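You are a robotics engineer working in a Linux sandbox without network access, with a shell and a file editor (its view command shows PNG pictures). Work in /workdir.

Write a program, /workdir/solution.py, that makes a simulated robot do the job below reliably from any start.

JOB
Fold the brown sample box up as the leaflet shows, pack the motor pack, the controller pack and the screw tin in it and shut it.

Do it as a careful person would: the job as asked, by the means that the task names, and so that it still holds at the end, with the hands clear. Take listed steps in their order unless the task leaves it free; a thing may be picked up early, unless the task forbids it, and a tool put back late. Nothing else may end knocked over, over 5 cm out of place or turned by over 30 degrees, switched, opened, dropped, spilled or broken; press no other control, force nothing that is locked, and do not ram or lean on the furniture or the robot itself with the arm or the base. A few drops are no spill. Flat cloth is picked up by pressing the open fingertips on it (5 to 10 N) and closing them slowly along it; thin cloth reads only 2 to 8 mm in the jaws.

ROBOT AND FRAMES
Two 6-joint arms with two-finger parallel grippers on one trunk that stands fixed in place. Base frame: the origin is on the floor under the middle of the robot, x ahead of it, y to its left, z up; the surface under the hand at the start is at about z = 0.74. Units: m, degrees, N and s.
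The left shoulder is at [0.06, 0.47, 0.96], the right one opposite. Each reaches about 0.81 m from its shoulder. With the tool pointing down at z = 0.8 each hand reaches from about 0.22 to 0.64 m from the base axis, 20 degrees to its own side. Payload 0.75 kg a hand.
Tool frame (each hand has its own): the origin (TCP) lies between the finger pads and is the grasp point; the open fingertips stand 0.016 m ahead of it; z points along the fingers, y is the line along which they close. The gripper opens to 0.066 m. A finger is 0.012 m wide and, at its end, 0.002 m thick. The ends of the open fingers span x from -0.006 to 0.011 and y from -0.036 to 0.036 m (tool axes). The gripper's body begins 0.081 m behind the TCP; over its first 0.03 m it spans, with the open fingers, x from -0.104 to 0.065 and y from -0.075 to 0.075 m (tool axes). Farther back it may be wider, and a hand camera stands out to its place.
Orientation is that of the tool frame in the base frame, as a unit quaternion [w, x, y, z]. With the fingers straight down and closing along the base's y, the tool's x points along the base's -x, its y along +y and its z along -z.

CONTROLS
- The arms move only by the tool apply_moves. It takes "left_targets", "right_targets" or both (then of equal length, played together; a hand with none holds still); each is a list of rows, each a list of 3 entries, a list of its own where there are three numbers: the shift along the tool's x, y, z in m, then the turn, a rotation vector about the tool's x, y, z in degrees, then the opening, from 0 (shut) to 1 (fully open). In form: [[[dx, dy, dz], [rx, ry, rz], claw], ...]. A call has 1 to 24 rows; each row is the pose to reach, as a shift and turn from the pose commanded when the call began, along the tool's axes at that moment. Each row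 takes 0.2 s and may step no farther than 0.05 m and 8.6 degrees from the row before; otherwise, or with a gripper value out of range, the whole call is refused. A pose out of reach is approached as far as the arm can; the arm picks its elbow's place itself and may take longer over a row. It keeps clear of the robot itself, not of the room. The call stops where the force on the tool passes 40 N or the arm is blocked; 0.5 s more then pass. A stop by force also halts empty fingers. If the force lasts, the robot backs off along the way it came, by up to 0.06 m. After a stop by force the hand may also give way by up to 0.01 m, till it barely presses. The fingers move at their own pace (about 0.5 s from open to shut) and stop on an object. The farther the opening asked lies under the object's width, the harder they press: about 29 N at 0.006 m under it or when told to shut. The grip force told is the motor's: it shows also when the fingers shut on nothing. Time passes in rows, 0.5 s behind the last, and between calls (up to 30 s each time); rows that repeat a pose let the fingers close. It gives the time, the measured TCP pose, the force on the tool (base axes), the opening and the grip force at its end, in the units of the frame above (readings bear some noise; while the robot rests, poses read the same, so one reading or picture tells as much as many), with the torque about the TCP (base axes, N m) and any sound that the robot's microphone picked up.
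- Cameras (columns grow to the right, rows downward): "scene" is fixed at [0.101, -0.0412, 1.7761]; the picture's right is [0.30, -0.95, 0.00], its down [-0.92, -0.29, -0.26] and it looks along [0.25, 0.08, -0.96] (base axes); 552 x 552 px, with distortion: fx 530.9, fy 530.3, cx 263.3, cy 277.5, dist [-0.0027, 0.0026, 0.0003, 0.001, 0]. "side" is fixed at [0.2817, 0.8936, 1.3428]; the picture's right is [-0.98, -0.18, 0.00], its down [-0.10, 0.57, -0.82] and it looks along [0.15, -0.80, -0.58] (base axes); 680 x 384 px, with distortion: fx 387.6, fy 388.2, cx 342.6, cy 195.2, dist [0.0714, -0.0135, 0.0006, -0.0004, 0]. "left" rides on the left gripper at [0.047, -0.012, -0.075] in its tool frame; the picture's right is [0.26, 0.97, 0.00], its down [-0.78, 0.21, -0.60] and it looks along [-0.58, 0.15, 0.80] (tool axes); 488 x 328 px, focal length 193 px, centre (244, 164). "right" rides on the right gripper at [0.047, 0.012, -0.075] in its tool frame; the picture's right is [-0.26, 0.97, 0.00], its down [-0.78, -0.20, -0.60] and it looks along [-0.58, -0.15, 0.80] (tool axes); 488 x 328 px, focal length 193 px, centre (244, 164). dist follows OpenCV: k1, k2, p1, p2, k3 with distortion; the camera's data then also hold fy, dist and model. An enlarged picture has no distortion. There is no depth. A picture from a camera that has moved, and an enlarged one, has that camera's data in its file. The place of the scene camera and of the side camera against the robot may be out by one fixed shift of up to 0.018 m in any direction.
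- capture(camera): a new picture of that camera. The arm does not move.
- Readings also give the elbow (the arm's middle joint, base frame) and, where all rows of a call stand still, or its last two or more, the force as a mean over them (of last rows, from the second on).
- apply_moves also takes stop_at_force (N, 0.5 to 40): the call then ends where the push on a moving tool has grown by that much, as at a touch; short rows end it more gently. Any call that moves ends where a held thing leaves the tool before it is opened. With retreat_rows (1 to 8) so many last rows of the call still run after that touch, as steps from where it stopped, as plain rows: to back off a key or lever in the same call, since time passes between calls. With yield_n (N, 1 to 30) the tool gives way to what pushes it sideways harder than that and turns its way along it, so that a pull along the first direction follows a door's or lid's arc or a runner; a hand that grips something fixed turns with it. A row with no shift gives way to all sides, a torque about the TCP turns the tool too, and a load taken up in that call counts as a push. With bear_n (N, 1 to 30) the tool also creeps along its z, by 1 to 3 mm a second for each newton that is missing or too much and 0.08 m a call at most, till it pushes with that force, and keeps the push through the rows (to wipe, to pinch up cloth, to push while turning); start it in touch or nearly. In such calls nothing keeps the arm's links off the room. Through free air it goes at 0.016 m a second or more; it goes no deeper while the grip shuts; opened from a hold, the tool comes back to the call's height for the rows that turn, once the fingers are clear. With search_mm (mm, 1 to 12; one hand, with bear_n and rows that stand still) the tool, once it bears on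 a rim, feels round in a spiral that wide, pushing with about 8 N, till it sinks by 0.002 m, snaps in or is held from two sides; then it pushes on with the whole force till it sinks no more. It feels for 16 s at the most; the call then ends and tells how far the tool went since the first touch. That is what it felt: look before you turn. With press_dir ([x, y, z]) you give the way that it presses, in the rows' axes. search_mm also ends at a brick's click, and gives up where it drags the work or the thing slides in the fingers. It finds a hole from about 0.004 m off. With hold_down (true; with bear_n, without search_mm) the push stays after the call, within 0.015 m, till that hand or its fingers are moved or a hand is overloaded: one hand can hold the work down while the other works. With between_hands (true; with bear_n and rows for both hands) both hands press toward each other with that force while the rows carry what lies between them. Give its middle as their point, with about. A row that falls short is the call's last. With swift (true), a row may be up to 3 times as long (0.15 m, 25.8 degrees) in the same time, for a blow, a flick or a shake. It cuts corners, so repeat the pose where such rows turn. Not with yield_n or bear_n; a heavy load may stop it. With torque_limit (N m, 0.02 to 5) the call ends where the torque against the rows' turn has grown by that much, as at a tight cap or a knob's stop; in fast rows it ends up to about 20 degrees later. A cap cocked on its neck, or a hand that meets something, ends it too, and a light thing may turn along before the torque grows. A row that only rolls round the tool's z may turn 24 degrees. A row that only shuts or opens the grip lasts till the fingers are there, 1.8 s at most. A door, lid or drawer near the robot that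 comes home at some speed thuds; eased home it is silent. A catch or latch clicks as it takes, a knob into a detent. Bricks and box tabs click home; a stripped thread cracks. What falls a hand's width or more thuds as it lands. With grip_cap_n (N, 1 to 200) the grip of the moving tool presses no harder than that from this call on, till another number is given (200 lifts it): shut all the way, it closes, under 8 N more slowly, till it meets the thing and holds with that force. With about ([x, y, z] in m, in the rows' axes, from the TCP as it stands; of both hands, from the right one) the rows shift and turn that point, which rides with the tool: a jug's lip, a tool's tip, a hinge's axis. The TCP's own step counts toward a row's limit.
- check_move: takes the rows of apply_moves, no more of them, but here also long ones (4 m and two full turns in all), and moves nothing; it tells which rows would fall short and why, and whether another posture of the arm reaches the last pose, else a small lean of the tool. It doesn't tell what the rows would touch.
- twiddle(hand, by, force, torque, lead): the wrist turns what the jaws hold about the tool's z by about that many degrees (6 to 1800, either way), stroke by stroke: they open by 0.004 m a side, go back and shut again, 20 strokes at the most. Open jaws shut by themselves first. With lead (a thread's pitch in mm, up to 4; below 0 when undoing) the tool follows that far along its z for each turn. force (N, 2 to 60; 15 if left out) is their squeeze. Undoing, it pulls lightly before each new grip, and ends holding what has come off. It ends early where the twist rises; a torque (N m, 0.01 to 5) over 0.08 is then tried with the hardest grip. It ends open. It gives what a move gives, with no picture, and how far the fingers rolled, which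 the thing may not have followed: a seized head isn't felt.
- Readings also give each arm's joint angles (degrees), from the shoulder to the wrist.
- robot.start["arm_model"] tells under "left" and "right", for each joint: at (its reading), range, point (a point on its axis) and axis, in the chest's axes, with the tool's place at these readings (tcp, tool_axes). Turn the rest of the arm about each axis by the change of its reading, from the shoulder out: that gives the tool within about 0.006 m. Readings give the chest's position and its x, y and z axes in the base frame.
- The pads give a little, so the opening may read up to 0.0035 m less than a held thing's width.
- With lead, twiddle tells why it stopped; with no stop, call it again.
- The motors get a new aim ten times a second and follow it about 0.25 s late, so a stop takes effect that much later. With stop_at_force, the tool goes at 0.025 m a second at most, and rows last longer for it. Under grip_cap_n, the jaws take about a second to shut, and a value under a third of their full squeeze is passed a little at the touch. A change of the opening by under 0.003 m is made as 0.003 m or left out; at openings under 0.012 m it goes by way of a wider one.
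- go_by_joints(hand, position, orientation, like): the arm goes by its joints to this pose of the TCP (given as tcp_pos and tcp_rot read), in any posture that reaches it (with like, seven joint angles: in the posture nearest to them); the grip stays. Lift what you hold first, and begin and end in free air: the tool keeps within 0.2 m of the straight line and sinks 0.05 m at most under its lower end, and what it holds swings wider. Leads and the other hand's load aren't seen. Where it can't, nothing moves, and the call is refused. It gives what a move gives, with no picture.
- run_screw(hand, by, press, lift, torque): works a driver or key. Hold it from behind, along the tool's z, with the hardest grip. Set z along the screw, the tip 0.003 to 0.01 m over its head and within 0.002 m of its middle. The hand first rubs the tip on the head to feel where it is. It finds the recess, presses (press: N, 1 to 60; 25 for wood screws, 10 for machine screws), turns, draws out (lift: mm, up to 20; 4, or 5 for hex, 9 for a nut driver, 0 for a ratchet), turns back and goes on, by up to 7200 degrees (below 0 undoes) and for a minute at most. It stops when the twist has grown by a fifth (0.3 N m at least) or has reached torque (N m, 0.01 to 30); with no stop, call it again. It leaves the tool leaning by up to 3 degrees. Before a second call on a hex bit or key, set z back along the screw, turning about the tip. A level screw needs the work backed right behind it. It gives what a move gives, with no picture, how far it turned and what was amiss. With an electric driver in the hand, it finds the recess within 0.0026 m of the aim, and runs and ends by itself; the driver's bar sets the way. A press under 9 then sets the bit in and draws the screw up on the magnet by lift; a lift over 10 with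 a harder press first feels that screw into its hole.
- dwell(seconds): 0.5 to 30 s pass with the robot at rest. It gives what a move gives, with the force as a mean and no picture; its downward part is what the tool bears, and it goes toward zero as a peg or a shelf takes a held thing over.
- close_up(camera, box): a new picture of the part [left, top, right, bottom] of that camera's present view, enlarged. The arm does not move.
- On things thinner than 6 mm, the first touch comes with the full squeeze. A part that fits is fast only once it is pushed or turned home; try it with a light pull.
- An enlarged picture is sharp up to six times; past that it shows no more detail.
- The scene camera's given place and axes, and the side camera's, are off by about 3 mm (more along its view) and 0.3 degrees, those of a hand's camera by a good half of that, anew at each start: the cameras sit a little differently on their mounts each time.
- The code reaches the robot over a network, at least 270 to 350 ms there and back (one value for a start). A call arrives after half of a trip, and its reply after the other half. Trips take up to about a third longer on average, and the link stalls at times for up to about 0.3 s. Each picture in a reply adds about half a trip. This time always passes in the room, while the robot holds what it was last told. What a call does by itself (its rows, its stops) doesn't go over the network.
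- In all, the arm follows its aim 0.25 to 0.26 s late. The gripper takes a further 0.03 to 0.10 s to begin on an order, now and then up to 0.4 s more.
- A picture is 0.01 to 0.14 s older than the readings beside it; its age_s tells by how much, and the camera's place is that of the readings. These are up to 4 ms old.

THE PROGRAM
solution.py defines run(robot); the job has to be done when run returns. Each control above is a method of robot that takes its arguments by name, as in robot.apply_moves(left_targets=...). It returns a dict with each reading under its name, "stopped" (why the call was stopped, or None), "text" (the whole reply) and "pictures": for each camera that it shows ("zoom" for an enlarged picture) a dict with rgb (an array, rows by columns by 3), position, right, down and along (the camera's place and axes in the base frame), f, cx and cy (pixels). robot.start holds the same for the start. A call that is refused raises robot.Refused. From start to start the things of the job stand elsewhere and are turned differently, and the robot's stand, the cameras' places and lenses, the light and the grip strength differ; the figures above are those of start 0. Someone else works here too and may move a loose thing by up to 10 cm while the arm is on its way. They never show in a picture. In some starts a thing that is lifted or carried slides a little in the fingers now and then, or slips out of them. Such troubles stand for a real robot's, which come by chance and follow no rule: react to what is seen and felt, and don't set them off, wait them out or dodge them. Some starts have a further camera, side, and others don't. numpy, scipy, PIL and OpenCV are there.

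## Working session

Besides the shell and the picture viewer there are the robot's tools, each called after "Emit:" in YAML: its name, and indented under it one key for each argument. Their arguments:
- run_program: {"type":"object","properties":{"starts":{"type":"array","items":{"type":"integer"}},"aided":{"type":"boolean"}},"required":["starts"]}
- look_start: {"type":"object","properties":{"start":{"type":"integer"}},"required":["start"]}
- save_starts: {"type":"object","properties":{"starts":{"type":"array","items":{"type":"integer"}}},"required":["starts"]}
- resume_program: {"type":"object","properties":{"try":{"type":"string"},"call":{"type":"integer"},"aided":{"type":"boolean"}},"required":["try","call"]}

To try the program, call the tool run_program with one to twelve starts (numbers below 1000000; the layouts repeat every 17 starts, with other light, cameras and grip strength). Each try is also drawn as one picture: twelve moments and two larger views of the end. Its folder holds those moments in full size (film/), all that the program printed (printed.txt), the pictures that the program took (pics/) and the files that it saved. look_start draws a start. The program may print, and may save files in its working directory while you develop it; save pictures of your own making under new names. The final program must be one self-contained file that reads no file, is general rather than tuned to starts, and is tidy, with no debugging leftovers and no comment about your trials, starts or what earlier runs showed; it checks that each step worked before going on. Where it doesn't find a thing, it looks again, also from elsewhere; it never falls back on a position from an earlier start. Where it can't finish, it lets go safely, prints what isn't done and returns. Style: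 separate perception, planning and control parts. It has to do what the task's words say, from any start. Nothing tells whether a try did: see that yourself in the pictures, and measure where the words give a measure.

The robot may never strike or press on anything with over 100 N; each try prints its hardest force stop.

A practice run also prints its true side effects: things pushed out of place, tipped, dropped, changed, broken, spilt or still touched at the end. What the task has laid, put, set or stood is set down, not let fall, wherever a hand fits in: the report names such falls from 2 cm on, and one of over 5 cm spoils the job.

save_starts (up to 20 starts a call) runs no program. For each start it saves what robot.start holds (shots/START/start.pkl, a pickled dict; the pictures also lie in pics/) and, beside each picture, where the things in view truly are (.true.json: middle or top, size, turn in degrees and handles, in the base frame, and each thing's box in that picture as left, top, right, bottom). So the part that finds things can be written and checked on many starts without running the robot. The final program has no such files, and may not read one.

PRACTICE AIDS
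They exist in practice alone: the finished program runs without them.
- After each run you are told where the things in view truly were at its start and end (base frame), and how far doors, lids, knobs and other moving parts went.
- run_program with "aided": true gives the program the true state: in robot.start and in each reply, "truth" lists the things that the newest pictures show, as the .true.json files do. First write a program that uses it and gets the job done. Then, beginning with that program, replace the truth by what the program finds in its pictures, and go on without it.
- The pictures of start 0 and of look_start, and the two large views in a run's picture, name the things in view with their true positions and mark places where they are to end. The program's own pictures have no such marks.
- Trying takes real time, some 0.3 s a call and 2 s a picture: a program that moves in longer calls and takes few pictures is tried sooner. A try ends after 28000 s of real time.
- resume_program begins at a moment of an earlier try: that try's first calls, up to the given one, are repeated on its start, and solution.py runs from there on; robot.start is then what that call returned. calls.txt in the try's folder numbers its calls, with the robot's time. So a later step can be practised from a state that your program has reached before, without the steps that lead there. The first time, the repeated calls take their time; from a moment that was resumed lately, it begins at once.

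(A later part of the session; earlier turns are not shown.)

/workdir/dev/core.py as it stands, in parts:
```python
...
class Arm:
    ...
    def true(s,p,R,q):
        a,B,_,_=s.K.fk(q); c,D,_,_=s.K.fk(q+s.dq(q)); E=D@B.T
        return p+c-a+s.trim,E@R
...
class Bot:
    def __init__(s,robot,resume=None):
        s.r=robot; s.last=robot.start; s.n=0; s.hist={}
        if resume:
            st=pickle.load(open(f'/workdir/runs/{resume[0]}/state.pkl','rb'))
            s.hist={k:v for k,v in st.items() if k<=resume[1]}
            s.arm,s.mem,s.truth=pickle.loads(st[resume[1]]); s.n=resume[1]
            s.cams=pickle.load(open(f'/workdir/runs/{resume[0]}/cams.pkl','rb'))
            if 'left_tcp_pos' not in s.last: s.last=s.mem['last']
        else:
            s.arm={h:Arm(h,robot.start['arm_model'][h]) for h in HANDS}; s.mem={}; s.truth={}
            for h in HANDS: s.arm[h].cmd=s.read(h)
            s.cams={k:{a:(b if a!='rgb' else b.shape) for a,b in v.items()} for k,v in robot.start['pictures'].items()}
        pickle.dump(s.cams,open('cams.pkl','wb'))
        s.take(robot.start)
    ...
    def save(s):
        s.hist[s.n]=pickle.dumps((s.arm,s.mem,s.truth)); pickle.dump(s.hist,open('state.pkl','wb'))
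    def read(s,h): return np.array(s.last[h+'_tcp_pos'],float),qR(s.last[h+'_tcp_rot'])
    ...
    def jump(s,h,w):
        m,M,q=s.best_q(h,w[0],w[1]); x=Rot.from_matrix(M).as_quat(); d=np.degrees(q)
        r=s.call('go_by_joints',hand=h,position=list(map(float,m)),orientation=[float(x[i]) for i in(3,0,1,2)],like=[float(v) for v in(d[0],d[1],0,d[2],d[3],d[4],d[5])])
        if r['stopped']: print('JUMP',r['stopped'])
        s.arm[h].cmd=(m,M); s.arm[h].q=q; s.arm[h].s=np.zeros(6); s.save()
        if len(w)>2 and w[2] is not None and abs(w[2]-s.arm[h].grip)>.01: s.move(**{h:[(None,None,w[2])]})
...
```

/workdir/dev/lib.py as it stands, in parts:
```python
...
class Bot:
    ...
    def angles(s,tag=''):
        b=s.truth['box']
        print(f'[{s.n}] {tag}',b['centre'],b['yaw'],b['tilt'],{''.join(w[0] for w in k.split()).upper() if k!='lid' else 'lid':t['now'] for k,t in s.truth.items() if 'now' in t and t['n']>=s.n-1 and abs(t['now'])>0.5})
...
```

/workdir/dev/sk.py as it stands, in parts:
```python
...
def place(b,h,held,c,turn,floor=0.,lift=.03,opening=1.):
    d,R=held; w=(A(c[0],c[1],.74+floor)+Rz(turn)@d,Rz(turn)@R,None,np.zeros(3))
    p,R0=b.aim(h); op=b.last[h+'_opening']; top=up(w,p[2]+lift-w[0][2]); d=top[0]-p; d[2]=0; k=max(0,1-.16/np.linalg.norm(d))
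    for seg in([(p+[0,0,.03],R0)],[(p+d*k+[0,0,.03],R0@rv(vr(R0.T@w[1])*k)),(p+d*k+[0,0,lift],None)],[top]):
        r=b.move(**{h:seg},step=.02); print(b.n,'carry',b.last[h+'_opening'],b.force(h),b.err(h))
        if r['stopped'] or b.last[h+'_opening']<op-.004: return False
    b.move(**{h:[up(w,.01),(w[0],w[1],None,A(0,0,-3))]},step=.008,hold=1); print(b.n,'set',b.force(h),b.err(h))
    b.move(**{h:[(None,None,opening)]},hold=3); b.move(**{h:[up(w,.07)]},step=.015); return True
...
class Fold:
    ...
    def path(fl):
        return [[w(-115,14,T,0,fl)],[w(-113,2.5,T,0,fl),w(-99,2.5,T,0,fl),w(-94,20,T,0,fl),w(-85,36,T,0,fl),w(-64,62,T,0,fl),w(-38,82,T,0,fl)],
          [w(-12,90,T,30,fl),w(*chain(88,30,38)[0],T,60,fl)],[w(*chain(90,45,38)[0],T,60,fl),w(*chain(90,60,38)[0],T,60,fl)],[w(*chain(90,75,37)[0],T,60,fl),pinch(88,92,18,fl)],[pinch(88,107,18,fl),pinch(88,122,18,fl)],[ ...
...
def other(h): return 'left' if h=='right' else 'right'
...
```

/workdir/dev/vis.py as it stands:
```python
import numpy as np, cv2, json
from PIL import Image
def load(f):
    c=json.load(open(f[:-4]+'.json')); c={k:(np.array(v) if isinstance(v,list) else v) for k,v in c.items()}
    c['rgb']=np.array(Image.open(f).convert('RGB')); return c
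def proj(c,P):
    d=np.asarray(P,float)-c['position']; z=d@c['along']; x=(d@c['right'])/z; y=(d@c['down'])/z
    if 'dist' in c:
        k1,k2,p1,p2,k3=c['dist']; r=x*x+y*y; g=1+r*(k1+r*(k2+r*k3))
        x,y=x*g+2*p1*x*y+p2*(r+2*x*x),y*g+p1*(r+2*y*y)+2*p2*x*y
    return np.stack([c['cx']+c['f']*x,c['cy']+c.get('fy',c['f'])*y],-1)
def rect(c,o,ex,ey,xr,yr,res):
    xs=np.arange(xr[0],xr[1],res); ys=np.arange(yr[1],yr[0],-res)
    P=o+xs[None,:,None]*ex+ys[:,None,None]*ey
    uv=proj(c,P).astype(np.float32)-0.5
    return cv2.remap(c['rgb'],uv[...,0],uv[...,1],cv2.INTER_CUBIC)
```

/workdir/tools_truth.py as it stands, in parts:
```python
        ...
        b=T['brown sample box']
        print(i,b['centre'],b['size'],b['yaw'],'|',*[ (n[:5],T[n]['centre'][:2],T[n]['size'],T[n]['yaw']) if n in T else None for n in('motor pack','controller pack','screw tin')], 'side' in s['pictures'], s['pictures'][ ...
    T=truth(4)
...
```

```bash
mkdir -p /workdir/src && cd /workdir && cat > src/0_common.py <<'E'
"""Folds the flat sample box up, packs the three things into it and shuts it.

The file has five parts: geometry, perception, planning, control and the job.
Lengths are in metres, angles in degrees and forces in newtons, unless a name
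or a comment says otherwise.
"""
from collections import namedtuple
from itertools import product

import cv2
import numpy as np
from scipy.spatial import cKDTree
from scipy.spatial.transform import Rotation

# =============================================================================
# Geometry
# =============================================================================

TABLE = 0.74
UP = np.array([0.0, 0.0, 1.0])
HANDS = ("left", "right")


class Trouble(Exception):
    """A step cannot be done, or did not work."""


def vec(*values):
    return np.array(values, float)


def unit(v):
    return v / np.maximum(np.linalg.norm(v, axis=-1, keepdims=True), 1e-12)


def dot(a, b):
    return (a * b).sum(-1)


def sin(angle):
    return np.sin(np.radians(angle))


def cos(angle):
    return np.cos(np.radians(angle))


def atan(y, x):
    return np.degrees(np.arctan2(y, x))


def wrap(angle, period=360):
    return (angle + period / 2) % period - period / 2


def axis_turn(axis, angle):
    """Rotation matrices about a coordinate axis; the angle may be an array."""
    i, j = (axis + 1) % 3, (axis + 2) % 3
    turn = np.zeros(np.shape(angle) + (3, 3))
    turn[..., axis, axis] = 1
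    turn[..., i, i] = turn[..., j, j] = cos(angle)
    turn[..., j, i] = sin(angle)
    turn[..., i, j] = -sin(angle)
    return turn


def rot_x(angle):
    return axis_turn(0, angle)


def rot_y(angle):
    return axis_turn(1, angle)


def rot_z(angle):
    return axis_turn(2, angle)


def from_rotvec(rotvec):
    return Rotation.from_rotvec(np.radians(rotvec)).as_matrix()


def to_rotvec(matrix):
    return np.degrees(Rotation.from_matrix(matrix).as_rotvec())


def apply(matrices, vectors):
    return (matrices @ np.asarray(vectors)[..., None])[..., 0]


class Place(namedtuple("Place", "x y yaw")):
    """Where a thing lies on the table. Its own frame has z = 0 on the table."""

    @property
    def origin(self):
        return vec(self.x, self.y, TABLE)

    @property
    def turn(self):
        return rot_z(self.yaw)

    def to_base(self, points):
        return np.asarray(points, float) @ self.turn.T + self.origin

    def to_own(self, points):
        return (np.asarray(points, float) - self.origin) @ self.turn

    def toward(self, other, share):
        return Place(*(vec(*self) + share * (vec(*other) - vec(*self))))

    def distance(self, other, arm=0.15):
        """How far a point `arm` away from the middle is moved, at the most."""
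        turned = np.radians(abs(wrap(self.yaw - other.yaw)))
        return np.hypot(self.x - other.x, self.y - other.y) + arm * turned


# The box's frame has its origin under the middle of the base, y toward the lid
# and x toward the side that is far from the robot. Each panel hangs on its
# parent by a crease through `hinge`, from which it extends toward the azimuth
# `out`. Outlines are those of the flat blank; a fold angle of 0 is flat.
CARD = 0.003
Panel = namedtuple("Panel", "parent hinge out outline")


def blank_panels():
    def panel(parent, hinge, out, outline):
        outline = np.array(outline) / 1000
        hull = cv2.convexHull(outline.astype(np.float32), returnPoints=False)[:, 0]
        return Panel(parent, vec(*hinge, 1000 * CARD / 2) / 1000, out, outline[hull])

    def across(*half):
        return list(half) + [(-x, y) for x, y in half]

    panels = {
        "base": panel(None, (0, 0), 0, across((91.5, -76.5), (91.5, 76.5))),
        "front wall": panel("base", (0, -76.5), -90, across((93, -76.5), (93, -126))),
        "wall top": panel("front wall", (0, -126), -90, across((89, -126), (89, -133))),
        "inner wall": panel("wall top", (0, -133), -90, across((89, -133), (86.3, -179))),
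        "back wall": panel("base", (0, 76.5), 90, across((91, 76.5), (91, 125.7))),
        "lid": panel("back wall", (0, 125.7), 90, across((88, 125.7), (88, 268.4))),
        "flap": panel("lid", (0, 268.4), 90, across((82, 268.4), (71, 309))),
    }
    for side, sign, out in (("far", 1, 0), ("near", -1, 180)):
        for name, parent, hinge, way, outline in (
            ("side", "base", (91.5, 0), out,
             [(91.5, -73.5), (140.8, -73.5), (140.8, 73.5), (91.5, 73.5)]),
            ("front ear", side + " side", (116, -73.5), -90,
             [(94.3, -73.5), (94.3, -133), (129, -133), (139, -113.2), (139, -73.5)]),
            ("back ear", side + " side", (116, 73.5), 90,
             [(94.3, 73.5), (139, 73.5), (139, 109.5), (129, 129), (94.3, 129)]),
            ("wing", "lid", (88.5, 197), out,
             [(88, 131.6), (103, 139), (111, 148), (120, 161), (128, 176.5), (128, 246), (88, 262)]),
            ("tab", "inner wall", (50, -179), -90,
             [(33, -179), (35, -182.3), (66, -182.3), (68, -179)]),
        ):
            panels[f"{side} {name}"] = panel(parent, (sign * hinge[0], hinge[1]), way,
                                             [(sign * x, y) for x, y in outline])
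    return panels


PANELS = blank_panels()
SIDES = {"far": 1, "near": -1}


def crease_axis(panel):
    return vec(sin(panel.out), -cos(panel.out), 0)


def panel_frames(place, angles):
    """For each panel, the turn and shift that take flat points to the base frame."""
    frames = {}
    for name, panel in PANELS.items():
        turn, shift = frames[panel.parent] if panel.parent else (place.turn, place.origin)
        if angles.get(name):
            fold = from_rotvec(crease_axis(panel) * angles[name])
            turn, shift = turn @ fold, shift + turn @ (panel.hinge - fold @ panel.hinge)
        frames[name] = turn, shift
    return frames


def box_corners(place, angles):
    """The corners of all panels, in the base frame."""
    return np.vstack([np.c_[PANELS[name].outline, np.full(len(PANELS[name].outline), CARD / 2)]
                      @ turn.T + shift for name, (turn, shift) in panel_frames(place, angles).items()])


# Length (along the thing's own x), width, height, and the turn after which it looks the same.
Item = namedtuple("Item", "length width height period")
ITEMS = {
    "motor pack": Item(0.052, 0.052, 0.022, 90),
    "controller pack": Item(0.072, 0.038, 0.020, 180),
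    "screw tin": Item(0.042, 0.042, 0.020, 15),
}


def item_outline(name):
    item = ITEMS[name]
    if name == "screw tin":
        around = np.arange(0, 360, 22.5)
        return np.c_[cos(around), sin(around)] * item.width / 2
    return np.array([(1, 1), (-1, 1), (-1, -1), (1, -1)]) * vec(item.length, item.width) / 2


def item_radius(name):
    return np.linalg.norm(item_outline(name), axis=1).max()


E
cat > dev/load.py <<'E'
import glob,json,pickle,numpy as np,sys,types
from PIL import Image
np.set_printoptions(precision=4,suppress=True,linewidth=200)
def src(upto=9,dev=False):
    m=types.ModuleType('S'); sys.modules['S']=m
    for f in sorted(glob.glob('/workdir/src/[0-9]*.py')):
        if int(f.split('/')[-1][0])<=upto: exec(compile(open(f).read(),f,'exec'),m.__dict__)
    return m
def pic(f):
    c=json.load(open(f[:-4]+'.json')); c={k:(np.array(v) if isinstance(v,list) else v) for k,v in c.items()}
    c['rgb']=np.array(Image.open(f).convert('RGB')); return c
def truth(i):
    T={}
    for f in glob.glob(f'/workdir/shots/{i}/pics/*.true.json'):
        for t in json.load(open(f))['things']: T[t['name']]=t
    return T
def sheet(ims,cols,out='/workdir/v/m.png',w=None):
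    import cv2
    ims=[np.dstack([i]*3) if i.ndim==2 else i for i in ims]
    if w: ims=[cv2.resize(i,(w,int(i.shape[0]*w/i.shape[1])),interpolation=cv2.INTER_AREA if w<i.shape[1] else cv2.INTER_CUBIC) for i in ims]
    h=max(i.shape[0] for i in ims); W=max(i.shape[1] for i in ims); o=np.zeros((h*-(-len(ims)//cols),W*cols,3),np.uint8)
    for k,i in enumerate(ims): o[k//cols*h:k//cols*h+i.shape[0],k%cols*W:k%cols*W+i.shape[1]]=np.clip(i,0,255)
    Image.fromarray(o).save(out)
E
python3 - <<'E'
import sys; sys.path.insert(0,'dev')
from load import *
import vis,cv2
ims=[]
for i in (1,3,4,5,6,8,10,11,12,13,14,16):
    c=pic(f'runs/055_start{i}/pics/003_scene.png')
    r=vis.rect(c,np.array([0,0,.74]),np.array([0,-1.,0]),np.array([1.,0,0]),(-.7,.55),(.12,.95),.0026).astype(np.float32)
    r=cv2.GaussianBlur(r,(0,0),1)
    t=r[110:260,120:400].reshape(-1,3); s=t.sum(1); w=(t[:,0]-t[:,2])/(s+20); m=(s>.6*np.percentile(s,80))&(w<.1); white=np.median(t[m],0)
    q=r/white; warm=(q[...,0]-q[...,2])/(q.sum(2)+.1); V=q.mean(2)
    print(i,white)
    ims.append(np.dstack([128+warm*1500,V*170,128-warm*1500])*(V>.35)[...,None])
sheet(ims,4)
E
```

```text
1 [164.4176 158.8308 154.9488]
3 [200.6715 188.7542 188.3933]
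4 [202.1373 196.7729 189.9222]
5 [216.7478 218.3077 216.2052]
6 [193.3061 195.7321 202.6453]
8 [165.5657 173.559  175.4944]
10 [186.6427 193.4924 200.8345]
11 [194.7876 197.6194 205.0818]
12 [171.152  179.7202 188.5517]
13 [208.724  212.4348 215.0862]
14 [179.013  192.8226 205.0307]
16 [203.0908 208.5213 205.5078]
```

View /workdir/v/m.png

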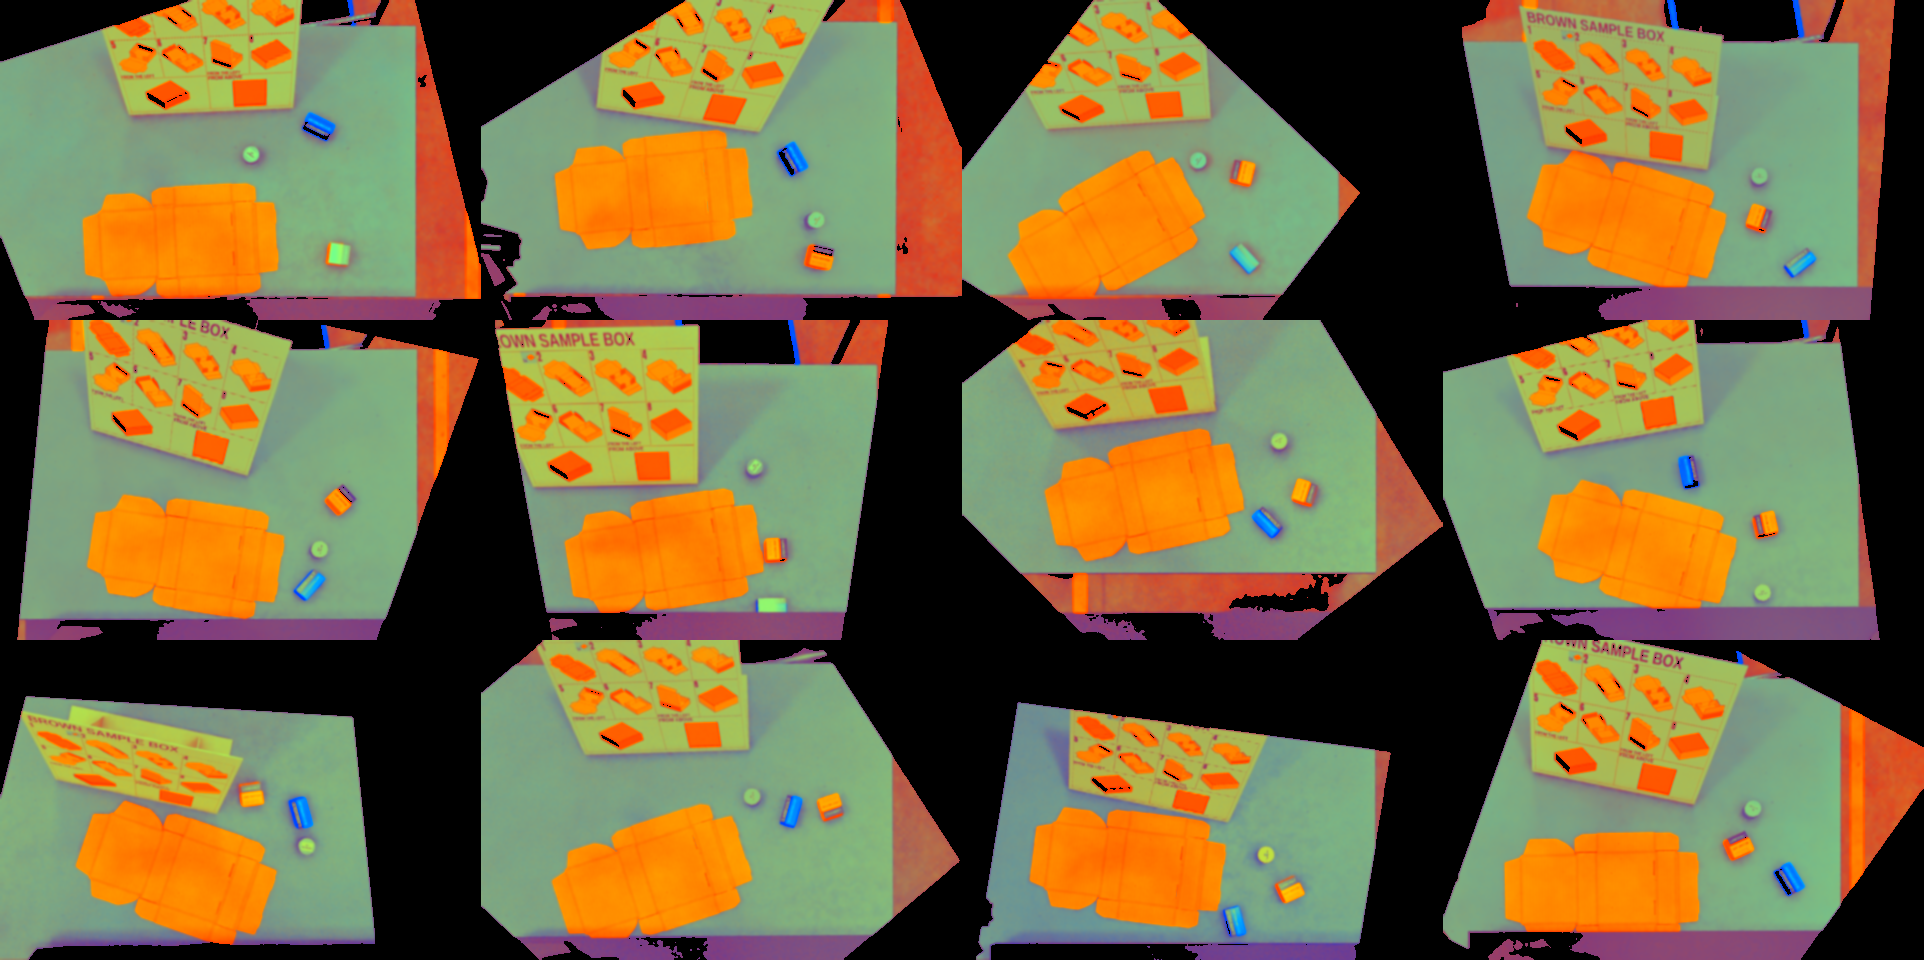

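```bash
cd /workdir && cat > src/1_arm.py <<'E'
# Tool frame: fingers straight down, closing along the base's y.
DOWN = np.diag([-1.0, 1.0, -1.0])
FULL = 0.066
TIP = vec(0.002, 0, 0.016)
# The robot's stand overhangs the table's near edge: its front, underside and top.
STAND_FRONT, STAND_UNDER, STAND_TOP = 0.187, 0.795, 0.86


class Linkage:
    """Closed-form kinematics of one arm. Joint angles count alike for both arms."""

    MOVING = [0, 1, 3, 4, 5, 6]
    TOOL = np.array([[0.0, 0, 1], [0, 1, 0], [-1, 0, 0]])
    LEAST_BEND = 6

    def __init__(self, start, hand):
        model = start["arm_model"][hand]
        points = np.array(model["point"]) + start["chest position"]
        self.signs = vec(-1, 1, 1, -1, 1, -1) if hand == "left" else np.ones(6)
        self.limits = np.array(model["range"])[self.MOVING]
        self.limits[4, 0] = self.LEAST_BEND
        self.shoulder = points[1]
        upper = points[3] - points[1]
        self.upper = np.linalg.norm(upper)
        self.fore = np.linalg.norm(points[5] - points[3])
        self.hand = np.linalg.norm(vec(*model["tcp"]) + start["chest position"] - points[5])
        out = rot_z(self.from_readings(model["at"])[0])[:, 0]
        self.crook = atan(upper @ out, upper[2]) - model["at"][1]

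    def from_readings(self, readings):
        return np.array(readings)[self.MOVING] * self.signs

    def to_readings(self, joints):
        return [float(a) for a in np.insert(joints * self.signs, 2, 0)]

    def chain(self, joints):
        """TCP, tool axes, and a point on each joint's axis with that axis."""
        swing, lift, bend, roll, pitch, spin = np.moveaxis(joints, -1, 0)
        plane = rot_z(swing)
        elbow = self.shoulder + self.upper * (plane @ rot_y(lift + self.crook))[..., 2]
        fore = plane @ rot_y(lift + bend - 90)
        wrist = elbow + self.fore * fore[..., 0]
        bent = fore @ rot_x(roll) @ rot_y(pitch)
        shoulder = np.broadcast_to(self.shoulder, elbow.shape)
        points = np.stack([shoulder, shoulder, elbow, wrist, wrist, wrist], -2)
        axes = np.stack([plane[..., 2], plane[..., 1], plane[..., 1],
                         fore[..., 0], bent[..., 1], bent[..., 0]], -2)
        return wrist + self.hand * bent[..., 0], bent @ rot_x(spin) @ self.TOOL, points, axes

    def pose(self, joints):
        return self.chain(joints)[:2]

    def solve(self, position, turn):
        """Joint angles for tool poses, and how many degrees the tightest joint has to spare."""
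        reach = position - self.hand * turn[..., 2] - self.shoulder
        out, up = np.hypot(reach[..., 0], reach[..., 1]), reach[..., 2]
        fold = (out**2 + up**2 - self.upper**2 - self.fore**2) / (2 * self.upper * self.fore)
        elbow = np.degrees(np.arccos(np.clip(fold, -1, 1)))
        swing = atan(reach[..., 1], reach[..., 0])
        lift = atan(out, up) - atan(self.fore * sin(elbow), self.upper + self.fore * cos(elbow))
        wrist = np.swapaxes(rot_z(swing) @ rot_y(lift + elbow - 90), -1, -2) @ turn @ self.TOOL.T
        joints = np.stack([swing, lift - self.crook, elbow + self.crook,
                           atan(wrist[..., 1, 0], -wrist[..., 2, 0]),
                           np.degrees(np.arccos(np.clip(wrist[..., 0, 0], -1, 1))),
                           atan(wrist[..., 0, 1], wrist[..., 0, 2])], -1)
        spare = np.minimum(joints - self.limits[:, 0], self.limits[:, 1] - joints).min(-1)
        return joints, np.minimum(spare, (1 - fold) * 180 - 4)

    def weight_torques(self, joints):
        """Rough torques (N m) that the arm's own weight puts on its joints."""
        tcp, turn, points, axes = self.chain(joints)
        shoulder, elbow, wrist = points[..., 1, :], points[..., 2, :], points[..., 4, :]
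        torques = np.zeros(np.shape(joints))
        for mass, middle, last in ((1.2, (shoulder + elbow) / 2, 1), (1.0, (elbow + wrist) / 2, 2),
                                   (0.4, wrist, 3), (0.9, tcp - 0.12 * turn[..., 2], 5)):
            about = dot(np.cross(middle[..., None, :] - points, -9.8 * mass * UP), axes)
            torques[..., :last + 1] += about[..., :last + 1]
        return torques


class Misalignment:
    """How an arm and its camera truly stand against what the motors read.

    The 18 terms, in units of their usual size, are an offset and a sag under
    weight for each joint, and the shift and turn of the camera on its mount.
    """

    OFFSET = 2.0
    SAG = np.degrees([0, 0.002, 0.002, 0.006, 0.006, 0])
    MOUNT = vec(0.0015, 0.0015, 0.0015, 0.0035, 0.0035, 0.0035)

    def __init__(self, linkage):
        self.linkage = linkage
        self.terms = np.zeros(18)

    def bend(self, joints):
        sag = self.SAG * self.linkage.weight_torques(joints)
        return self.terms[:6] * self.OFFSET + self.terms[6:12] * sag

    def true_joints(self, motor_joints):
        return motor_joints + self.bend(motor_joints)

    def motor_joints(self, true_joints):
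        return true_joints - self.bend(true_joints - self.bend(true_joints))

    def camera_error(self, joints, camera_position):
        """The shift and turn (radians) from the camera's read place to its true one."""
        read_tcp, read_turn = self.linkage.pose(joints)
        tcp, turn = self.linkage.pose(self.true_joints(joints))
        mount = self.terms[12:] * self.MOUNT
        error = turn @ Rotation.from_rotvec(mount[3:]).as_matrix() @ read_turn.T
        position = tcp + turn @ ((camera_position - read_tcp) @ read_turn + mount[:3])
        return np.r_[position - camera_position, Rotation.from_matrix(error).as_rotvec()]

    def camera_jacobian(self, joints, camera_position):
        _, turn, points, axes = self.linkage.chain(self.true_joints(joints))
        by_joint = np.radians(np.vstack([np.cross(axes, camera_position - points).T, axes.T]))
        return np.hstack([by_joint * self.OFFSET,
                          by_joint * self.SAG * self.linkage.weight_torques(joints),
                          np.kron(np.eye(2), turn) * self.MOUNT])


E
cat > src/2_perception.py <<'E'
# =============================================================================
# Perception
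# =============================================================================


class Picture:
    """A picture with its camera. Colours are relative to the table's."""

    def __init__(self, data, white=None):
        self.position = vec(*data["position"])
        self.axes = np.array([data["right"], data["down"], data["along"]], float)
        self.focal = vec(data["f"], data.get("fy", data["f"]))
        self.centre = vec(data["cx"], data["cy"])
        self.distortion = data.get("dist")
        self.size = vec(*data["rgb"].shape[1::-1])
        colour = cv2.GaussianBlur(data["rgb"].astype(np.float32), (0, 0), 0.7)
        self.white = self.table_colour(colour) if white is None else white
        self.colour = colour / self.white.astype(np.float32)
        self.light = self.colour.mean(2)
        self.warmth = (self.colour[..., 0] - self.colour[..., 2]) / (3 * self.light + 0.1)

    def table_colour(self, colour):
        """The usual colour of what is bright and not brown in the working area."""
        x, y = np.meshgrid(np.arange(0.24, 0.56, 0.005), np.arange(-0.3, 0.5, 0.005))
        seen = self.sample(colour, np.stack([x, y, np.full_like(x, TABLE)], -1)).reshape(-1, 3)
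        light = seen.sum(1)
        plain = (light > 0) & (seen[:, 0] - seen[:, 2] < 0.08 * light)
        if plain.sum() < 30:
            return np.full(3, np.percentile(colour, 90))
        return np.median(seen[plain & (light >= 0.75 * np.percentile(light[plain], 90))], 0)

    def moved(self, error):
        """The same picture, with its camera shifted and turned (radians) by `error`."""
        picture = copy(self)
        picture.position = self.position + error[:3]
        picture.axes = self.axes @ Rotation.from_rotvec(error[3:]).as_matrix().T
        return picture

    def project(self, points):
        """Pixel positions; points behind the camera land far outside."""
        local = (points - self.position) @ self.axes.T
        x, y = np.moveaxis(local[..., :2] / np.maximum(local[..., 2:], 1e-6), -1, 0).clip(-3, 3)
        if self.distortion is not None:
            k1, k2, p1, p2, k3 = self.distortion
            r = np.minimum(x * x + y * y, 1.5)
            gain = 1 + r * (k1 + r * (k2 + r * k3))
            x, y = (x * gain + 2 * p1 * x * y + p2 * (r + 2 * x * x),
                    y * gain + 2 * p2 * x * y + p1 * (r + 2 * y * y))
        return np.stack([x, y], -1) * self.focal + self.centre

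    def sample(self, image, points):
        """Values of an image where the points show; zero outside."""
        pixels = (self.project(points) - 0.5).astype(np.float32)
        grid = pixels.reshape(-1, pixels.shape[-2], 2)
        values = cv2.remap(image, grid, None, cv2.INTER_LINEAR)
        return values.reshape(pixels.shape[:-1] + image.shape[2:])

    def pixel_size(self, points):
        return np.abs((points - self.position) @ self.axes[2]) / self.focal[0]

    def shows(self, points, border=4):
        """Whether points lie within the picture and are not behind the robot's stand."""
        pixels = self.project(points)
        inside = ((pixels > border) & (pixels < self.size - border)).all(-1)
        for height in (STAND_UNDER, STAND_TOP):
            share = (height - points[..., 2]) / (self.position[2] - points[..., 2] + 1e-9)
            crossing = points[..., 0] + share * (self.position[0] - points[..., 0])
            inside &= (crossing > STAND_FRONT) | (share > 1) | (share < 0)
        return inside

    def is_card(self):
        return (self.warmth > 0.1) & (self.light > 0.22)

    def is_table(self):
        return (np.abs(self.warmth + 0.015) < 0.033) & (self.light > 0.66)

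    def card_evidence(self):
        plain = (self.warmth < 0.06) & (self.light > 0.55)
        return self.is_card().astype(np.float32) - plain


class TopView:
    """A grid on a level plane: rows run along the base's y, columns along its x."""

    def __init__(self, x_range, y_range, step, height=TABLE):
        self.corner, self.step = vec(x_range[0], y_range[0]), step
        x, y = np.meshgrid(np.arange(*x_range, step), np.arange(*y_range, step))
        self.points = np.stack([x, y, np.full_like(x, height)], -1)

    @classmethod
    def around(cls, place, half, step, height=TABLE):
        return cls((place.x - half, place.x + half), (place.y - half, place.y + half), step, height)

    def fill(self, polygons):
        """A mask of the convex hulls of the given sets of points."""
        mask = np.zeros(self.points.shape[:2], np.uint8)
        for polygon in polygons:
            cells = np.round(16 * (polygon[:, :2] - self.corner) / self.step).astype(np.int32)
            cv2.fillConvexPoly(mask, cv2.convexHull(cells), 1, shift=4)
        return mask

    def match(self, image, pattern):
        """How well a square pattern fits with its middle on each cell."""
        scores = cv2.filter2D(image, -1, pattern, borderType=cv2.BORDER_CONSTANT)
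        return scores / np.abs(pattern).sum()

    def best_place(self, evidence, shapes, yaws, radius, allowed=None, ignored=()):
        """Where shapes lie best on positive evidence with negative evidence round them."""
        cells = int(radius / self.step)
        frame = TopView.around(Place(0, 0, 0), (cells + 0.25) * self.step, self.step)
        frame.corner = np.full(2, -cells * self.step)
        band = np.ones((2 * int(0.012 / self.step) + 1,) * 2, np.uint8)
        best = (-1, None)
        for yaw in yaws:
            turn = rot_z(yaw)[:2, :2].T
            inside = frame.fill([shape @ turn for shape in shapes])
            inside = cv2.morphologyEx(inside, cv2.MORPH_CLOSE, np.ones((3, 3), np.uint8))
            pattern = 2.0 * inside - cv2.erode(inside, band) - cv2.dilate(inside, band)
            pattern *= 1 - frame.fill([shape @ turn for shape in ignored])
            scores = self.match(evidence, pattern.astype(np.float32))
            if allowed is not None:
                scores[~allowed] = -1
            cell = np.unravel_index(scores.argmax(), scores.shape)
            if scores[cell] > best[0]:
                best = (scores[cell], Place(*self.points[cell][:2], yaw))
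        return best


def cast_on_table(picture, points, height=TABLE):
    """Where the camera sees the points against a level plane."""
    share = (picture.position[2] - height) / np.maximum(picture.position[2] - points[:, 2:], 0.02)
    return picture.position + share * (points - picture.position)


# ----------------------------------------------------------------- the room

class Leaflet(Place):
    """The middle of the leaflet's foot; it leans back along its own x."""

    WIDTH, HEIGHT, LEAN, DEPTH = 0.425, 0.28, 29, 0.17

    def corners(self):
        back = self.HEIGHT * np.tan(np.radians(self.LEAN))
        return self.to_base([(x, side * self.WIDTH / 2, z) for side in (1, -1)
                             for x, z in ((0, 0), (back, self.HEIGHT), (self.DEPTH, 0))])

    def clearance(self, points):
        x, y, z = np.moveaxis(self.to_own(points), -1, 0)
        gaps = np.stack([z * sin(self.LEAN) - x * cos(self.LEAN), np.abs(y) - self.WIDTH / 2,
                         z - self.HEIGHT])
        return np.linalg.norm(np.maximum(gaps, 0), axis=0) + np.minimum(gaps.max(0), 0)


def find_leaflet(picture):
    view = TopView((0.3, 0.95), (-0.45, 0.8), 0.0025)
    cream = (picture.warmth > 0.02) & (picture.warmth < 0.08) & (picture.light > 0.8)
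    evidence = picture.sample(cream.astype(np.float32) - picture.is_table(), view.points)

    def strip(front, back, half):
        return np.array([(front, -half), (back, -half), (back, half), (front, half)])

    def search(yaws):
        return view.best_place(evidence, [strip(0, 0.06, Leaflet.WIDTH / 2)], yaws, 0.25,
                               ignored=[strip(0.025, 0.1, 0.3)])

    score, place = search(search(np.arange(-48, 49, 3))[1].yaw + np.arange(-2, 2.1, 0.5))
    return Leaflet(*place) if score > 0.4 else None


class TableTop:
    """The part of the table that the scene camera sees, as a convex polygon."""

    def __init__(self, picture):
        view = TopView((0.1, 0.9), (-0.7, 0.8), 0.004)
        mask = picture.sample(picture.is_table().astype(np.float32), view.points) > 0.5
        mask = cv2.morphologyEx(mask.astype(np.uint8), cv2.MORPH_OPEN, np.ones((5, 5), np.uint8))
        _, labels, stats, _ = cv2.connectedComponentsWithStats(mask)
        large = 1 + np.flatnonzero(stats[1:, cv2.CC_STAT_AREA] > 0.1 * stats[1:, cv2.CC_STAT_AREA].max())
        hull = cv2.convexHull(view.points[np.isin(labels, large)][:, :2].astype(np.float32))
        corners = cv2.approxPolyDP(hull, 0.005, True)[:, 0].astype(float)
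        along = unit(np.roll(corners, -1, 0) - corners)
        self.inward = np.c_[-along[:, 1], along[:, 0]]
        self.offsets = dot(self.inward, corners)

    def depth(self, points):
        """How far inside the polygon the points lie."""
        return (points[..., :2] @ self.inward.T - self.offsets).min(-1)


# ------------------------------------------------------------------ the box

class BoxModel:
    """The panels of the box at a place, folded by the given angles."""

    NAMES = list(PANELS)
    CORNERS = max(len(panel.outline) for panel in PANELS.values())

    def __init__(self, place, angles):
        self.place, self.angles = place, angles
        frames = panel_frames(place, angles)
        self.turns = np.array([frames[name][0] for name in self.NAMES])
        self.shifts = np.array([frames[name][1] for name in self.NAMES])

    def from_flat(self, panel, points):
        return apply(self.turns[panel], points) + self.shifts[panel]

    def panel_corners(self):
        return [self.from_flat(index, np.vstack([np.insert(panel.outline, 2, z, 1) for z in (0, CARD)]))
                for index, panel in enumerate(PANELS.values())]

    def first_hit(self, eye, targets):
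        """The panel that each ray from the eye meets first (-1: none), and how far away."""
        rays = np.einsum("pji,nj->npi", self.turns, unit(targets - eye))
        eyes = np.einsum("pji,pj->pi", self.turns, eye - self.shifts)
        nearest = np.full(rays.shape[:2], np.inf)
        for face in (0, CARD):
            far = (face - eyes[:, 2]) / np.where(rays[..., 2] == 0, 1e-9, rays[..., 2])
            flat = eyes[:, :2] + far[..., None] * rays[..., :2]
            outside = (np.einsum("npi,pki->npk", flat, RIMS.normals) > RIMS.offsets).any(-1)
            nearest = np.minimum(nearest, np.where(outside | (far < 0), np.inf, far))
        return np.where(np.isfinite(nearest.min(1)), nearest.argmin(1), -1), nearest.min(1)

    def crease_motion(self, name, panels, points):
        """How points on the given panels move when a crease folds on by one radian."""
        index = self.NAMES.index(name)
        axis = self.turns[index] @ crease_axis(PANELS[name])
        moved = np.cross(axis, points - self.from_flat(index, PANELS[name].hinge))
        return moved * RIMS.hangs_on[panels, index][:, None]


class Rims:
    """The edges of the flat panels: as half planes, and as points with outward directions."""

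    def __init__(self, spacing=0.004):
        names = BoxModel.NAMES
        self.normals = np.zeros((len(names), BoxModel.CORNERS, 2))
        self.offsets = np.ones((len(names), BoxModel.CORNERS))
        self.hangs_on = np.eye(len(names), dtype=bool)
        rows = []
        for index, panel in enumerate(PANELS.values()):
            if panel.parent:
                self.hangs_on[index] |= self.hangs_on[names.index(panel.parent)]
            for side, (a, b) in enumerate(zip(panel.outline, np.roll(panel.outline, -1, 0))):
                length, along = np.linalg.norm(b - a), unit(b - a)
                out = vec(along[1], -along[0])
                self.normals[index, side], self.offsets[index, side] = out, out @ a
                if length > 0.009:
                    spots = np.linspace(0.003, length - 0.003, int(length / spacing))
                    rows += [(index, *(a + s * along), CARD / 2, *out, 0) for s in spots]
        rows = np.array(rows)
        self.panel, self.point, self.out = rows[:, 0].astype(int), rows[:, 1:4], rows[:, 4:]


RIMS = Rims()
Edges = namedtuple("Edges", "panel point normal offset sigma expected")


def peak(values):
    """For each row: where its largest value lies, between the samples, and that value."""
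    at = np.clip(values.argmax(1), 1, values.shape[1] - 2)
    before, top, after = (values[np.arange(len(at)), at + k] for k in (-1, 0, 1))
    return at + np.clip(0.5 * (before - after) / np.minimum(before - 2 * top + after, -1e-6), -1, 1), top


def outline_edges(picture, model, reach):
    """Measures how far the box's outline against the table lies from the model's."""
    point = model.from_flat(RIMS.panel, RIMS.point)
    out, face = apply(model.turns[RIMS.panel], RIMS.out), model.turns[RIMS.panel][..., 2]
    normal = unit(np.cross(np.cross(face, out), point - picture.position))
    normal *= np.sign(dot(normal, out))[:, None]
    point = point + face * np.sign(dot(normal, face))[:, None] * CARD / 2
    keep = picture.shows(point) & (picture.pixel_size(point) * picture.focal[0] > 0.04)
    for gap in (0.0012, 0.004):
        keep[keep] = model.first_hit(picture.position, (point + gap * normal)[keep])[0] < 0
    panel, point, normal = RIMS.panel[keep], point[keep], normal[keep]
    if not keep.any():
        return Edges(panel, point, normal, np.zeros(0), np.zeros(0), 0)

    step = np.maximum(picture.pixel_size(point), 0.0004) / 2
    count = int(np.clip(reach / np.median(step), 5, 90)) + 6
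    spots = point[:, None] + (np.arange(-count, count + 1) * step[:, None])[..., None] * normal[:, None]
    warmth, light = picture.sample(picture.warmth, spots), picture.sample(picture.light, spots)
    drop = (warmth[:, :-4] - warmth[:, 4:])[:, 4:-4]
    card_to_table = ((warmth[:, :-12] > 0.09) & (light[:, :-12] > 0.2)
                     & (warmth[:, 12:] < 0.07) & (light[:, 12:] > 0.42))
    at, strength = peak(np.where(card_to_table, drop, 0))
    found = strength > 0.035
    offset = (at - count + 6) * step
    in_sight = (light[:, count - 6] > 0.3) & (light[:, count + 6] > 0.42)
    return Edges(panel[found], point[found], normal[found], offset[found],
                 (0.0003 + step)[found], (in_sight | found).sum())


Fit = namedtuple("Fit", "place angles errors information matched expected")


def fit_box(views, place, angles, creases=(), place_sigma=0.02, reaches=(0.01, 0.005, 0.003, 0.002)):
    """Fits the box's place, some of its creases and the cameras' errors to pictures.

    `views` holds pictures, each with the usual shift and turn (radians) of its camera.
    """
    own = 3 + len(creases)
    sigma = np.r_[place_sigma, place_sigma, place_sigma / 0.15, np.full(len(creases), 0.3),
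                  np.repeat([view[1:] for view in views], 3)]
    state = np.zeros(len(sigma))

    def current():
        turned = {name: angles[name] + np.degrees(state[3 + k]) for k, name in enumerate(creases)}
        return Place(place.x + state[0], place.y + state[1], place.yaw + np.degrees(state[2])), angles | turned

    for reach in reaches:
        model = BoxModel(*current())
        rows, offsets, sigmas, expected = [], [], [], 0
        for k, view in enumerate(views):
            columns = slice(own + 6 * k, own + 6 * k + 6)
            picture = view[0].moved(state[columns])
            edges = outline_edges(picture, model, reach)
            row = np.zeros((len(edges.offset), len(state)))
            row[:, :2] = edges.normal[:, :2]
            row[:, 2] = np.cross(edges.point - model.place.origin, edges.normal)[:, 2]
            for column, name in enumerate(creases, 3):
                row[:, column] = dot(model.crease_motion(name, edges.panel, edges.point), edges.normal)
            row[:, columns] = -np.c_[edges.normal, np.cross(edges.point - picture.position, edges.normal)]
            rows, offsets, sigmas = rows + [row], offsets + [edges.offset], sigmas + [edges.sigma]
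            expected += edges.expected
        rows, offsets, sigmas = np.vstack(rows), np.concatenate(offsets), np.concatenate(sigmas)
        change = np.zeros(len(state))
        for width in np.geomspace(reach / 2, reach / 8, 6):
            # Neighbouring points of an edge err alike, so each counts only in part.
            scale = np.hypot(sigmas, width)
            weights = 0.2 / scale**2 / (1 + ((offsets - rows @ change) / scale)**2)**2
            information = rows.T @ (rows * weights[:, None])
            change = np.linalg.solve(information + np.diag(sigma**-2.0),
                                     rows.T @ (weights * offsets) - state / sigma**2)
        state += change
    matched = (np.abs(offsets - rows @ change) < 0.0005 + 1.5 * sigmas).sum()
    return Fit(*current(), state[own:].reshape(-1, 6), information, matched, expected)


def search_box(picture, place, angles, distance, turn, step=0.004):
    """Looks for the box within `distance` and `turn` of a place, by its shape alone."""
    model = BoxModel(place, angles)
    shapes = [place.to_own(cast_on_table(picture, corners))[:, :2] for corners in model.panel_corners()]
    radius = np.linalg.norm(np.vstack(shapes), axis=1).max() + 0.02
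    view = TopView.around(place, distance + radius, step)
    evidence = picture.sample(picture.card_evidence(), view.points)
    allowed = np.linalg.norm(view.points - place.origin, axis=-1) < distance
    yaws = place.yaw + np.arange(-turn, turn + 1, 3)
    return view.best_place(evidence, shapes, yaws, radius, allowed)


def calibrate(scene_pictures, hand_views, misalignments, place):
    """Finds the errors of the scene camera and of both arms from pictures of the flat blank.

    `hand_views` holds (hand, joint angles, picture). Sets the terms of the
    misalignments; returns the blank's place, the scene camera's error and how
    many views of each hand were of use.
    """
    scene_sigma = vec(0.01, 0.01, 0.01, 0.005, 0.005, 0.005)
    place_sigma = vec(0.05, 0.05, 0.2)
    state = np.zeros(45)
    for attempt in range(4):
        scene_error = state[3:9] * scene_sigma
        shift = state[:3] * place_sigma
        blank = Place(place.x + shift[0], place.y + shift[1], place.yaw + np.degrees(shift[2]))
        views = [(None, picture.moved(scene_error), slice(3, 9), np.diag(scene_sigma))
                 for picture in scene_pictures]
        for hand, joints, picture in hand_views:
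            arm, first = misalignments[hand], 9 + 18 * HANDS.index(hand)
            picture = picture.moved(arm.camera_error(joints, picture.position))
            views.append((hand, picture, slice(first, first + 18), arm.camera_jacobian(joints, picture.position)))
        rows, values, used = [], [], dict.fromkeys((None,) + HANDS, 0)
        for hand, picture, columns, jacobian in views:
            measured = locate_camera(picture, blank, rough=hand is not None and attempt == 0)
            if measured is None:
                continue
            error, information = measured
            row = np.zeros((6, len(state)))
            row[:, columns] = jacobian
            row[:2, :2] = -np.eye(2) * place_sigma[:2]
            row[:, 2] = -np.r_[np.cross(UP, picture.position - blank.origin), UP] * place_sigma[2]
            slack = vec(4e-4, 4e-4, 4e-4, 1.5e-3, 1.5e-3, 1.5e-3) if hand else np.full(6, 1e-4)
            whiten = np.linalg.inv(np.linalg.cholesky(np.linalg.inv(information) + np.diag(slack**2)))
            rows.append(whiten @ row)
            values.append(whiten @ error)
            used[hand] += 1
        if not rows:
            break
        rows, values, change = np.array(rows), np.array(values), np.zeros(len(state))
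        for _ in range(8):
            weights = 1 / (1 + ((values - rows @ change)**2).mean(1) / 4)
            change = np.linalg.solve(np.einsum("v,vki,vkj->ij", weights, rows, rows) + np.eye(len(state)),
                                     np.einsum("v,vki,vk->i", weights, rows, values) - state)
        state += change
        print("calib", attempt, used, np.sqrt(((values - rows @ change)**2).mean(1)).round(1))  # DEV
        for k, hand in enumerate(HANDS):
            misalignments[hand].terms = state[9 + 18 * k:27 + 18 * k].copy()
    shift = state[:3] * place_sigma
    blank = Place(place.x + shift[0], place.y + shift[1], place.yaw + np.degrees(shift[2]))
    return blank, state[3:9] * scene_sigma, used


def locate_camera(picture, blank, rough):
    """The error of a camera's place against the flat blank, and how well it is known."""
    start = np.zeros(6)
    if rough:
        seen = search_box(picture, blank, {}, 0.06, 9, step=0.005)[1]
        start[:3] = blank.to_base(seen.to_own(picture.position)) - picture.position
        start[5] = np.radians(blank.yaw - seen.yaw)
    reaches = (0.025, 0.018, 0.012) * rough + (0.012, 0.008, 0.005, 0.003, 0.002)
    fit = fit_box([(picture.moved(start), 0.02, 0.1)], blank, {}, place_sigma=1e-7, reaches=reaches)
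    if fit.matched < max(30, 0.6 * fit.expected):
        return None
    turn = Rotation.from_rotvec(fit.errors[0, 3:]) * Rotation.from_rotvec(start[3:])
    prior = np.diag(np.repeat([0.02, 0.1], 3)**-2)
    return np.r_[start[:3] + fit.errors[0, :3], turn.as_rotvec()], fit.information[3:, 3:] + prior


# ---------------------------------------------------------------- the things

def edge_field(colour, blur):
    """Edge directions as doubled angles, with a length of about 1 on any clear edge."""
    colour = cv2.GaussianBlur(colour, (0, 0), blur)
    dx, dy = (cv2.Sobel(colour, -1, *order, scale=blur / 8) for order in ((1, 0), (0, 1)))
    field = np.dstack([(dx * dx - dy * dy).mean(2), (2 * dx * dy).mean(2)])
    return field / ((dx * dx + dy * dy).mean(2, keepdims=True) + 0.02**2)


def doubled(directions):
    x, y = np.moveaxis(unit(directions), -1, 0)
    return np.stack([x * x - y * y, 2 * x * y], -1)


def item_rim(name):
    """Points round a thing's top, and the outward directions there."""
    corners = item_outline(name)
    points, outs = [], []
    for a, b in zip(corners, np.roll(corners, -1, 0)):
        count = max(2, int(np.linalg.norm(b - a) / 0.005))
        points += [a + (b - a) * (k + 0.5) / count for k in range(count)]
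        outs += [unit(vec(b[1] - a[1], a[0] - b[0]))] * count
    return np.insert(points, 2, ITEMS[name].height, 1), np.insert(outs, 2, 0, 1)


def fit_item(picture, name, place, floor=0.0, span=0.015, turn=180):
    """The best place near the given one for a thing's visible edges, and a score up to 1."""
    rim, outs = item_rim(name)
    turn = min(turn, ITEMS[name].period / 2) * (name != "screw tin")
    for step, turn_step in ((0.0025, 7.5), (0.001, 2.5), (0.0005, 1)):
        field = edge_field(picture.colour, max(0.8, 0.5 * step / picture.pixel_size(place.origin)))
        offsets = np.arange(-span, span + 1e-6, step)
        shifts = np.array([(x, y, floor) for x in offsets for y in offsets])
        best = (-1, place)
        for yaw in place.yaw + turn_step * np.arange(-(turn // turn_step), turn // turn_step + 1):
            top, out = Place(place.x, place.y, yaw).to_base(rim), outs @ rot_z(yaw).T
            facing = dot(out, picture.position - top) > 0
            points = np.vstack([top, top[facing] - ITEMS[name].height * UP])
            along = np.cross(UP, np.vstack([out, out[facing]]))
            wanted = -doubled(picture.project(points + 0.001 * along) - picture.project(points))
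            shown = picture.shows(points)
            agreement = dot(picture.sample(field, points + shifts[:, None]), wanted)
            scores = agreement[:, shown].sum(1) / max(shown.sum(), 0.75 * len(points))
            if scores.max() > best[0]:
                best = (scores.max(), Place(*(shifts[scores.argmax(), :2] + place[:2]), yaw))
        place, span, turn = best[1], step, min(turn, turn_step)
    return best


def search_items(picture, names, table, covers):
    """Finds things anywhere on the table. `covers` are the corners of what else stands there."""
    view = TopView((0.15, 0.76), (-0.56, 0.5), 0.002, TABLE + 0.021)
    hidden = view.fill([cast_on_table(picture, corners, TABLE + 0.021) for corners in covers]) > 0
    field = edge_field(picture.sample(picture.colour, view.points), 1.2)
    field[hidden | ~picture.shows(view.points)] = 0
    barred = hidden | (table.depth(view.points) < -0.03)
    candidates = []
    for name in names:
        rim, outs = item_rim(name)
        scores = np.zeros(hidden.shape)
        for yaw in np.arange(0, ITEMS[name].period, 7.5):
            pattern = np.zeros((2, 49, 49), np.float32)
            column, row = np.round(rim @ rot_z(yaw).T / view.step + 24).astype(int).T[:2]
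            pattern[:, row, column] = doubled((outs @ rot_z(yaw).T)[:, :2]).T / len(rim)
            scores = np.maximum(scores, sum(cv2.filter2D(field[..., k], -1, pattern[k]) for k in (0, 1)))
        scores[barred] = 0
        for _ in range(4):
            point = view.points[np.unravel_index(scores.argmax(), scores.shape)]
            if scores.max() > 0.25:
                candidates.append((*fit_item(picture, name, Place(*point[:2], 0)), name))
            scores[np.linalg.norm(view.points - point, axis=-1) < 0.025] = 0
    found = {}
    print("items", [(n[:3], round(float(s), 2)) for s, p, n in candidates])  # DEV
    for score, place, name in sorted(candidates, reverse=True):
        if name not in found and all(place.distance(other, 0) > 0.038 for _, other in found.values()):
            found[name] = score, place
    return found


E
sed -i 's/^from collections import namedtuple/from collections import namedtuple\nfrom copy import copy/' src/0_common.py
cat > dev/t_survey.py <<'E'
import sys,time; sys.path.insert(0,'/workdir/dev')
from load import *
S=src(2); globals().update({k:v for k,v in S.__dict__.items() if not k.startswith('__')})
import core
for i in [int(a) for a in sys.argv[1:]] or (1,3,4,5,6,8,10,11,12,13,14,16):
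    d=f'runs/055_start{i}'; t0=time.time(); T=truth(i); st=pickle.load(open(d+'/state.pkl','rb')); mem=pickle.loads(st[max(st)])[1]
    start=pickle.load(open(f'shots/{i}/start.pkl','rb'))
    sc=Picture(pic(d+'/pics/003_scene.png')); z=Picture(pic(d+'/pics/004_zoom.png'),sc.white); z2=Picture(pic(d+'/pics/005_zoom.png'),sc.white)
    s,p=search_box(sc,Place(.4,.15,0),{},.3,60); t1=time.time()
    L={h:Linkage(start,h) for h in HANDS}; M={h:Misalignment(L[h]) for h in HANDS}
    hv=[(h,np.degrees(q)*L[h].signs,Picture(pic(f'{d}/pics/{n:03d}_{h}.png'))) for h,n,q,c in mem['views']]
    b,err,used=calibrate([z],hv,M,p); t2=time.time()
    F=mem['F0']; print(i,'search',round(float(s),2),'blank err mm',(np.array(b[:2])-F.o[:2]).round(4)*1000,round(b.yaw-F.yaw,2),'scene',err.round(4),used)
    sc=sc.moved(err); z2=z2.moved(err); lf=find_leaflet(sc); tb=TableTop(sc); t3=time.time()
    tl=[t for n,t in T.items() if 'leaf' in n]
    print('  leaflet',np.array(lf),[(np.array(t['centre'][:2])-.075*np.array([cos(t['yaw']+90),sin(t['yaw']+90)]),t['yaw']+90) for t in tl],'depth',tb.depth(vec(.4,-.3)).round(3))
    for P in (sc,):
        f=search_items(P,ITEMS,tb,BoxModel(b,{}).panel_corners()+[lf.corners()])
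        print('  ',[(n[:3],round(float(s),2),((np.array(p[:2])-T[n]['centre'][:2])*1000).round(1),round(wrap(p.yaw-T[n]['yaw'],ITEMS[n].period),1)) for n,(s,p) in f.items()])
    print('  time',np.diff([t0,t1,t2,t3,time.time()]).round(1))
E
python3 dev/t_survey.py 1 8
```

```text
Traceback (most recent call last):
  File "/workdir/dev/t_survey.py", line 11, in <module>
    hv=[(h,np.degrees(q)*L[h].signs,Picture(pic(f'{d}/pics/{n:03d}_{h}.png'))) for h,n,q,c in mem['views']]
                                            ~~~^^^^^^^^^^^^^^^^^^^^^^^^^^^^^
  File "/workdir/dev/load.py", line 10, in pic
    c=json.load(open(f[:-4]+'.json')); c={k:(np.array(v) if isinstance(v,list) else v) for k,v in c.items()}
                ~~~~^^^^^^^^^^^^^^^^
FileNotFoundError: [Errno 2] No such file or directory: 'runs/055_start1/pics/009_left.json'
```

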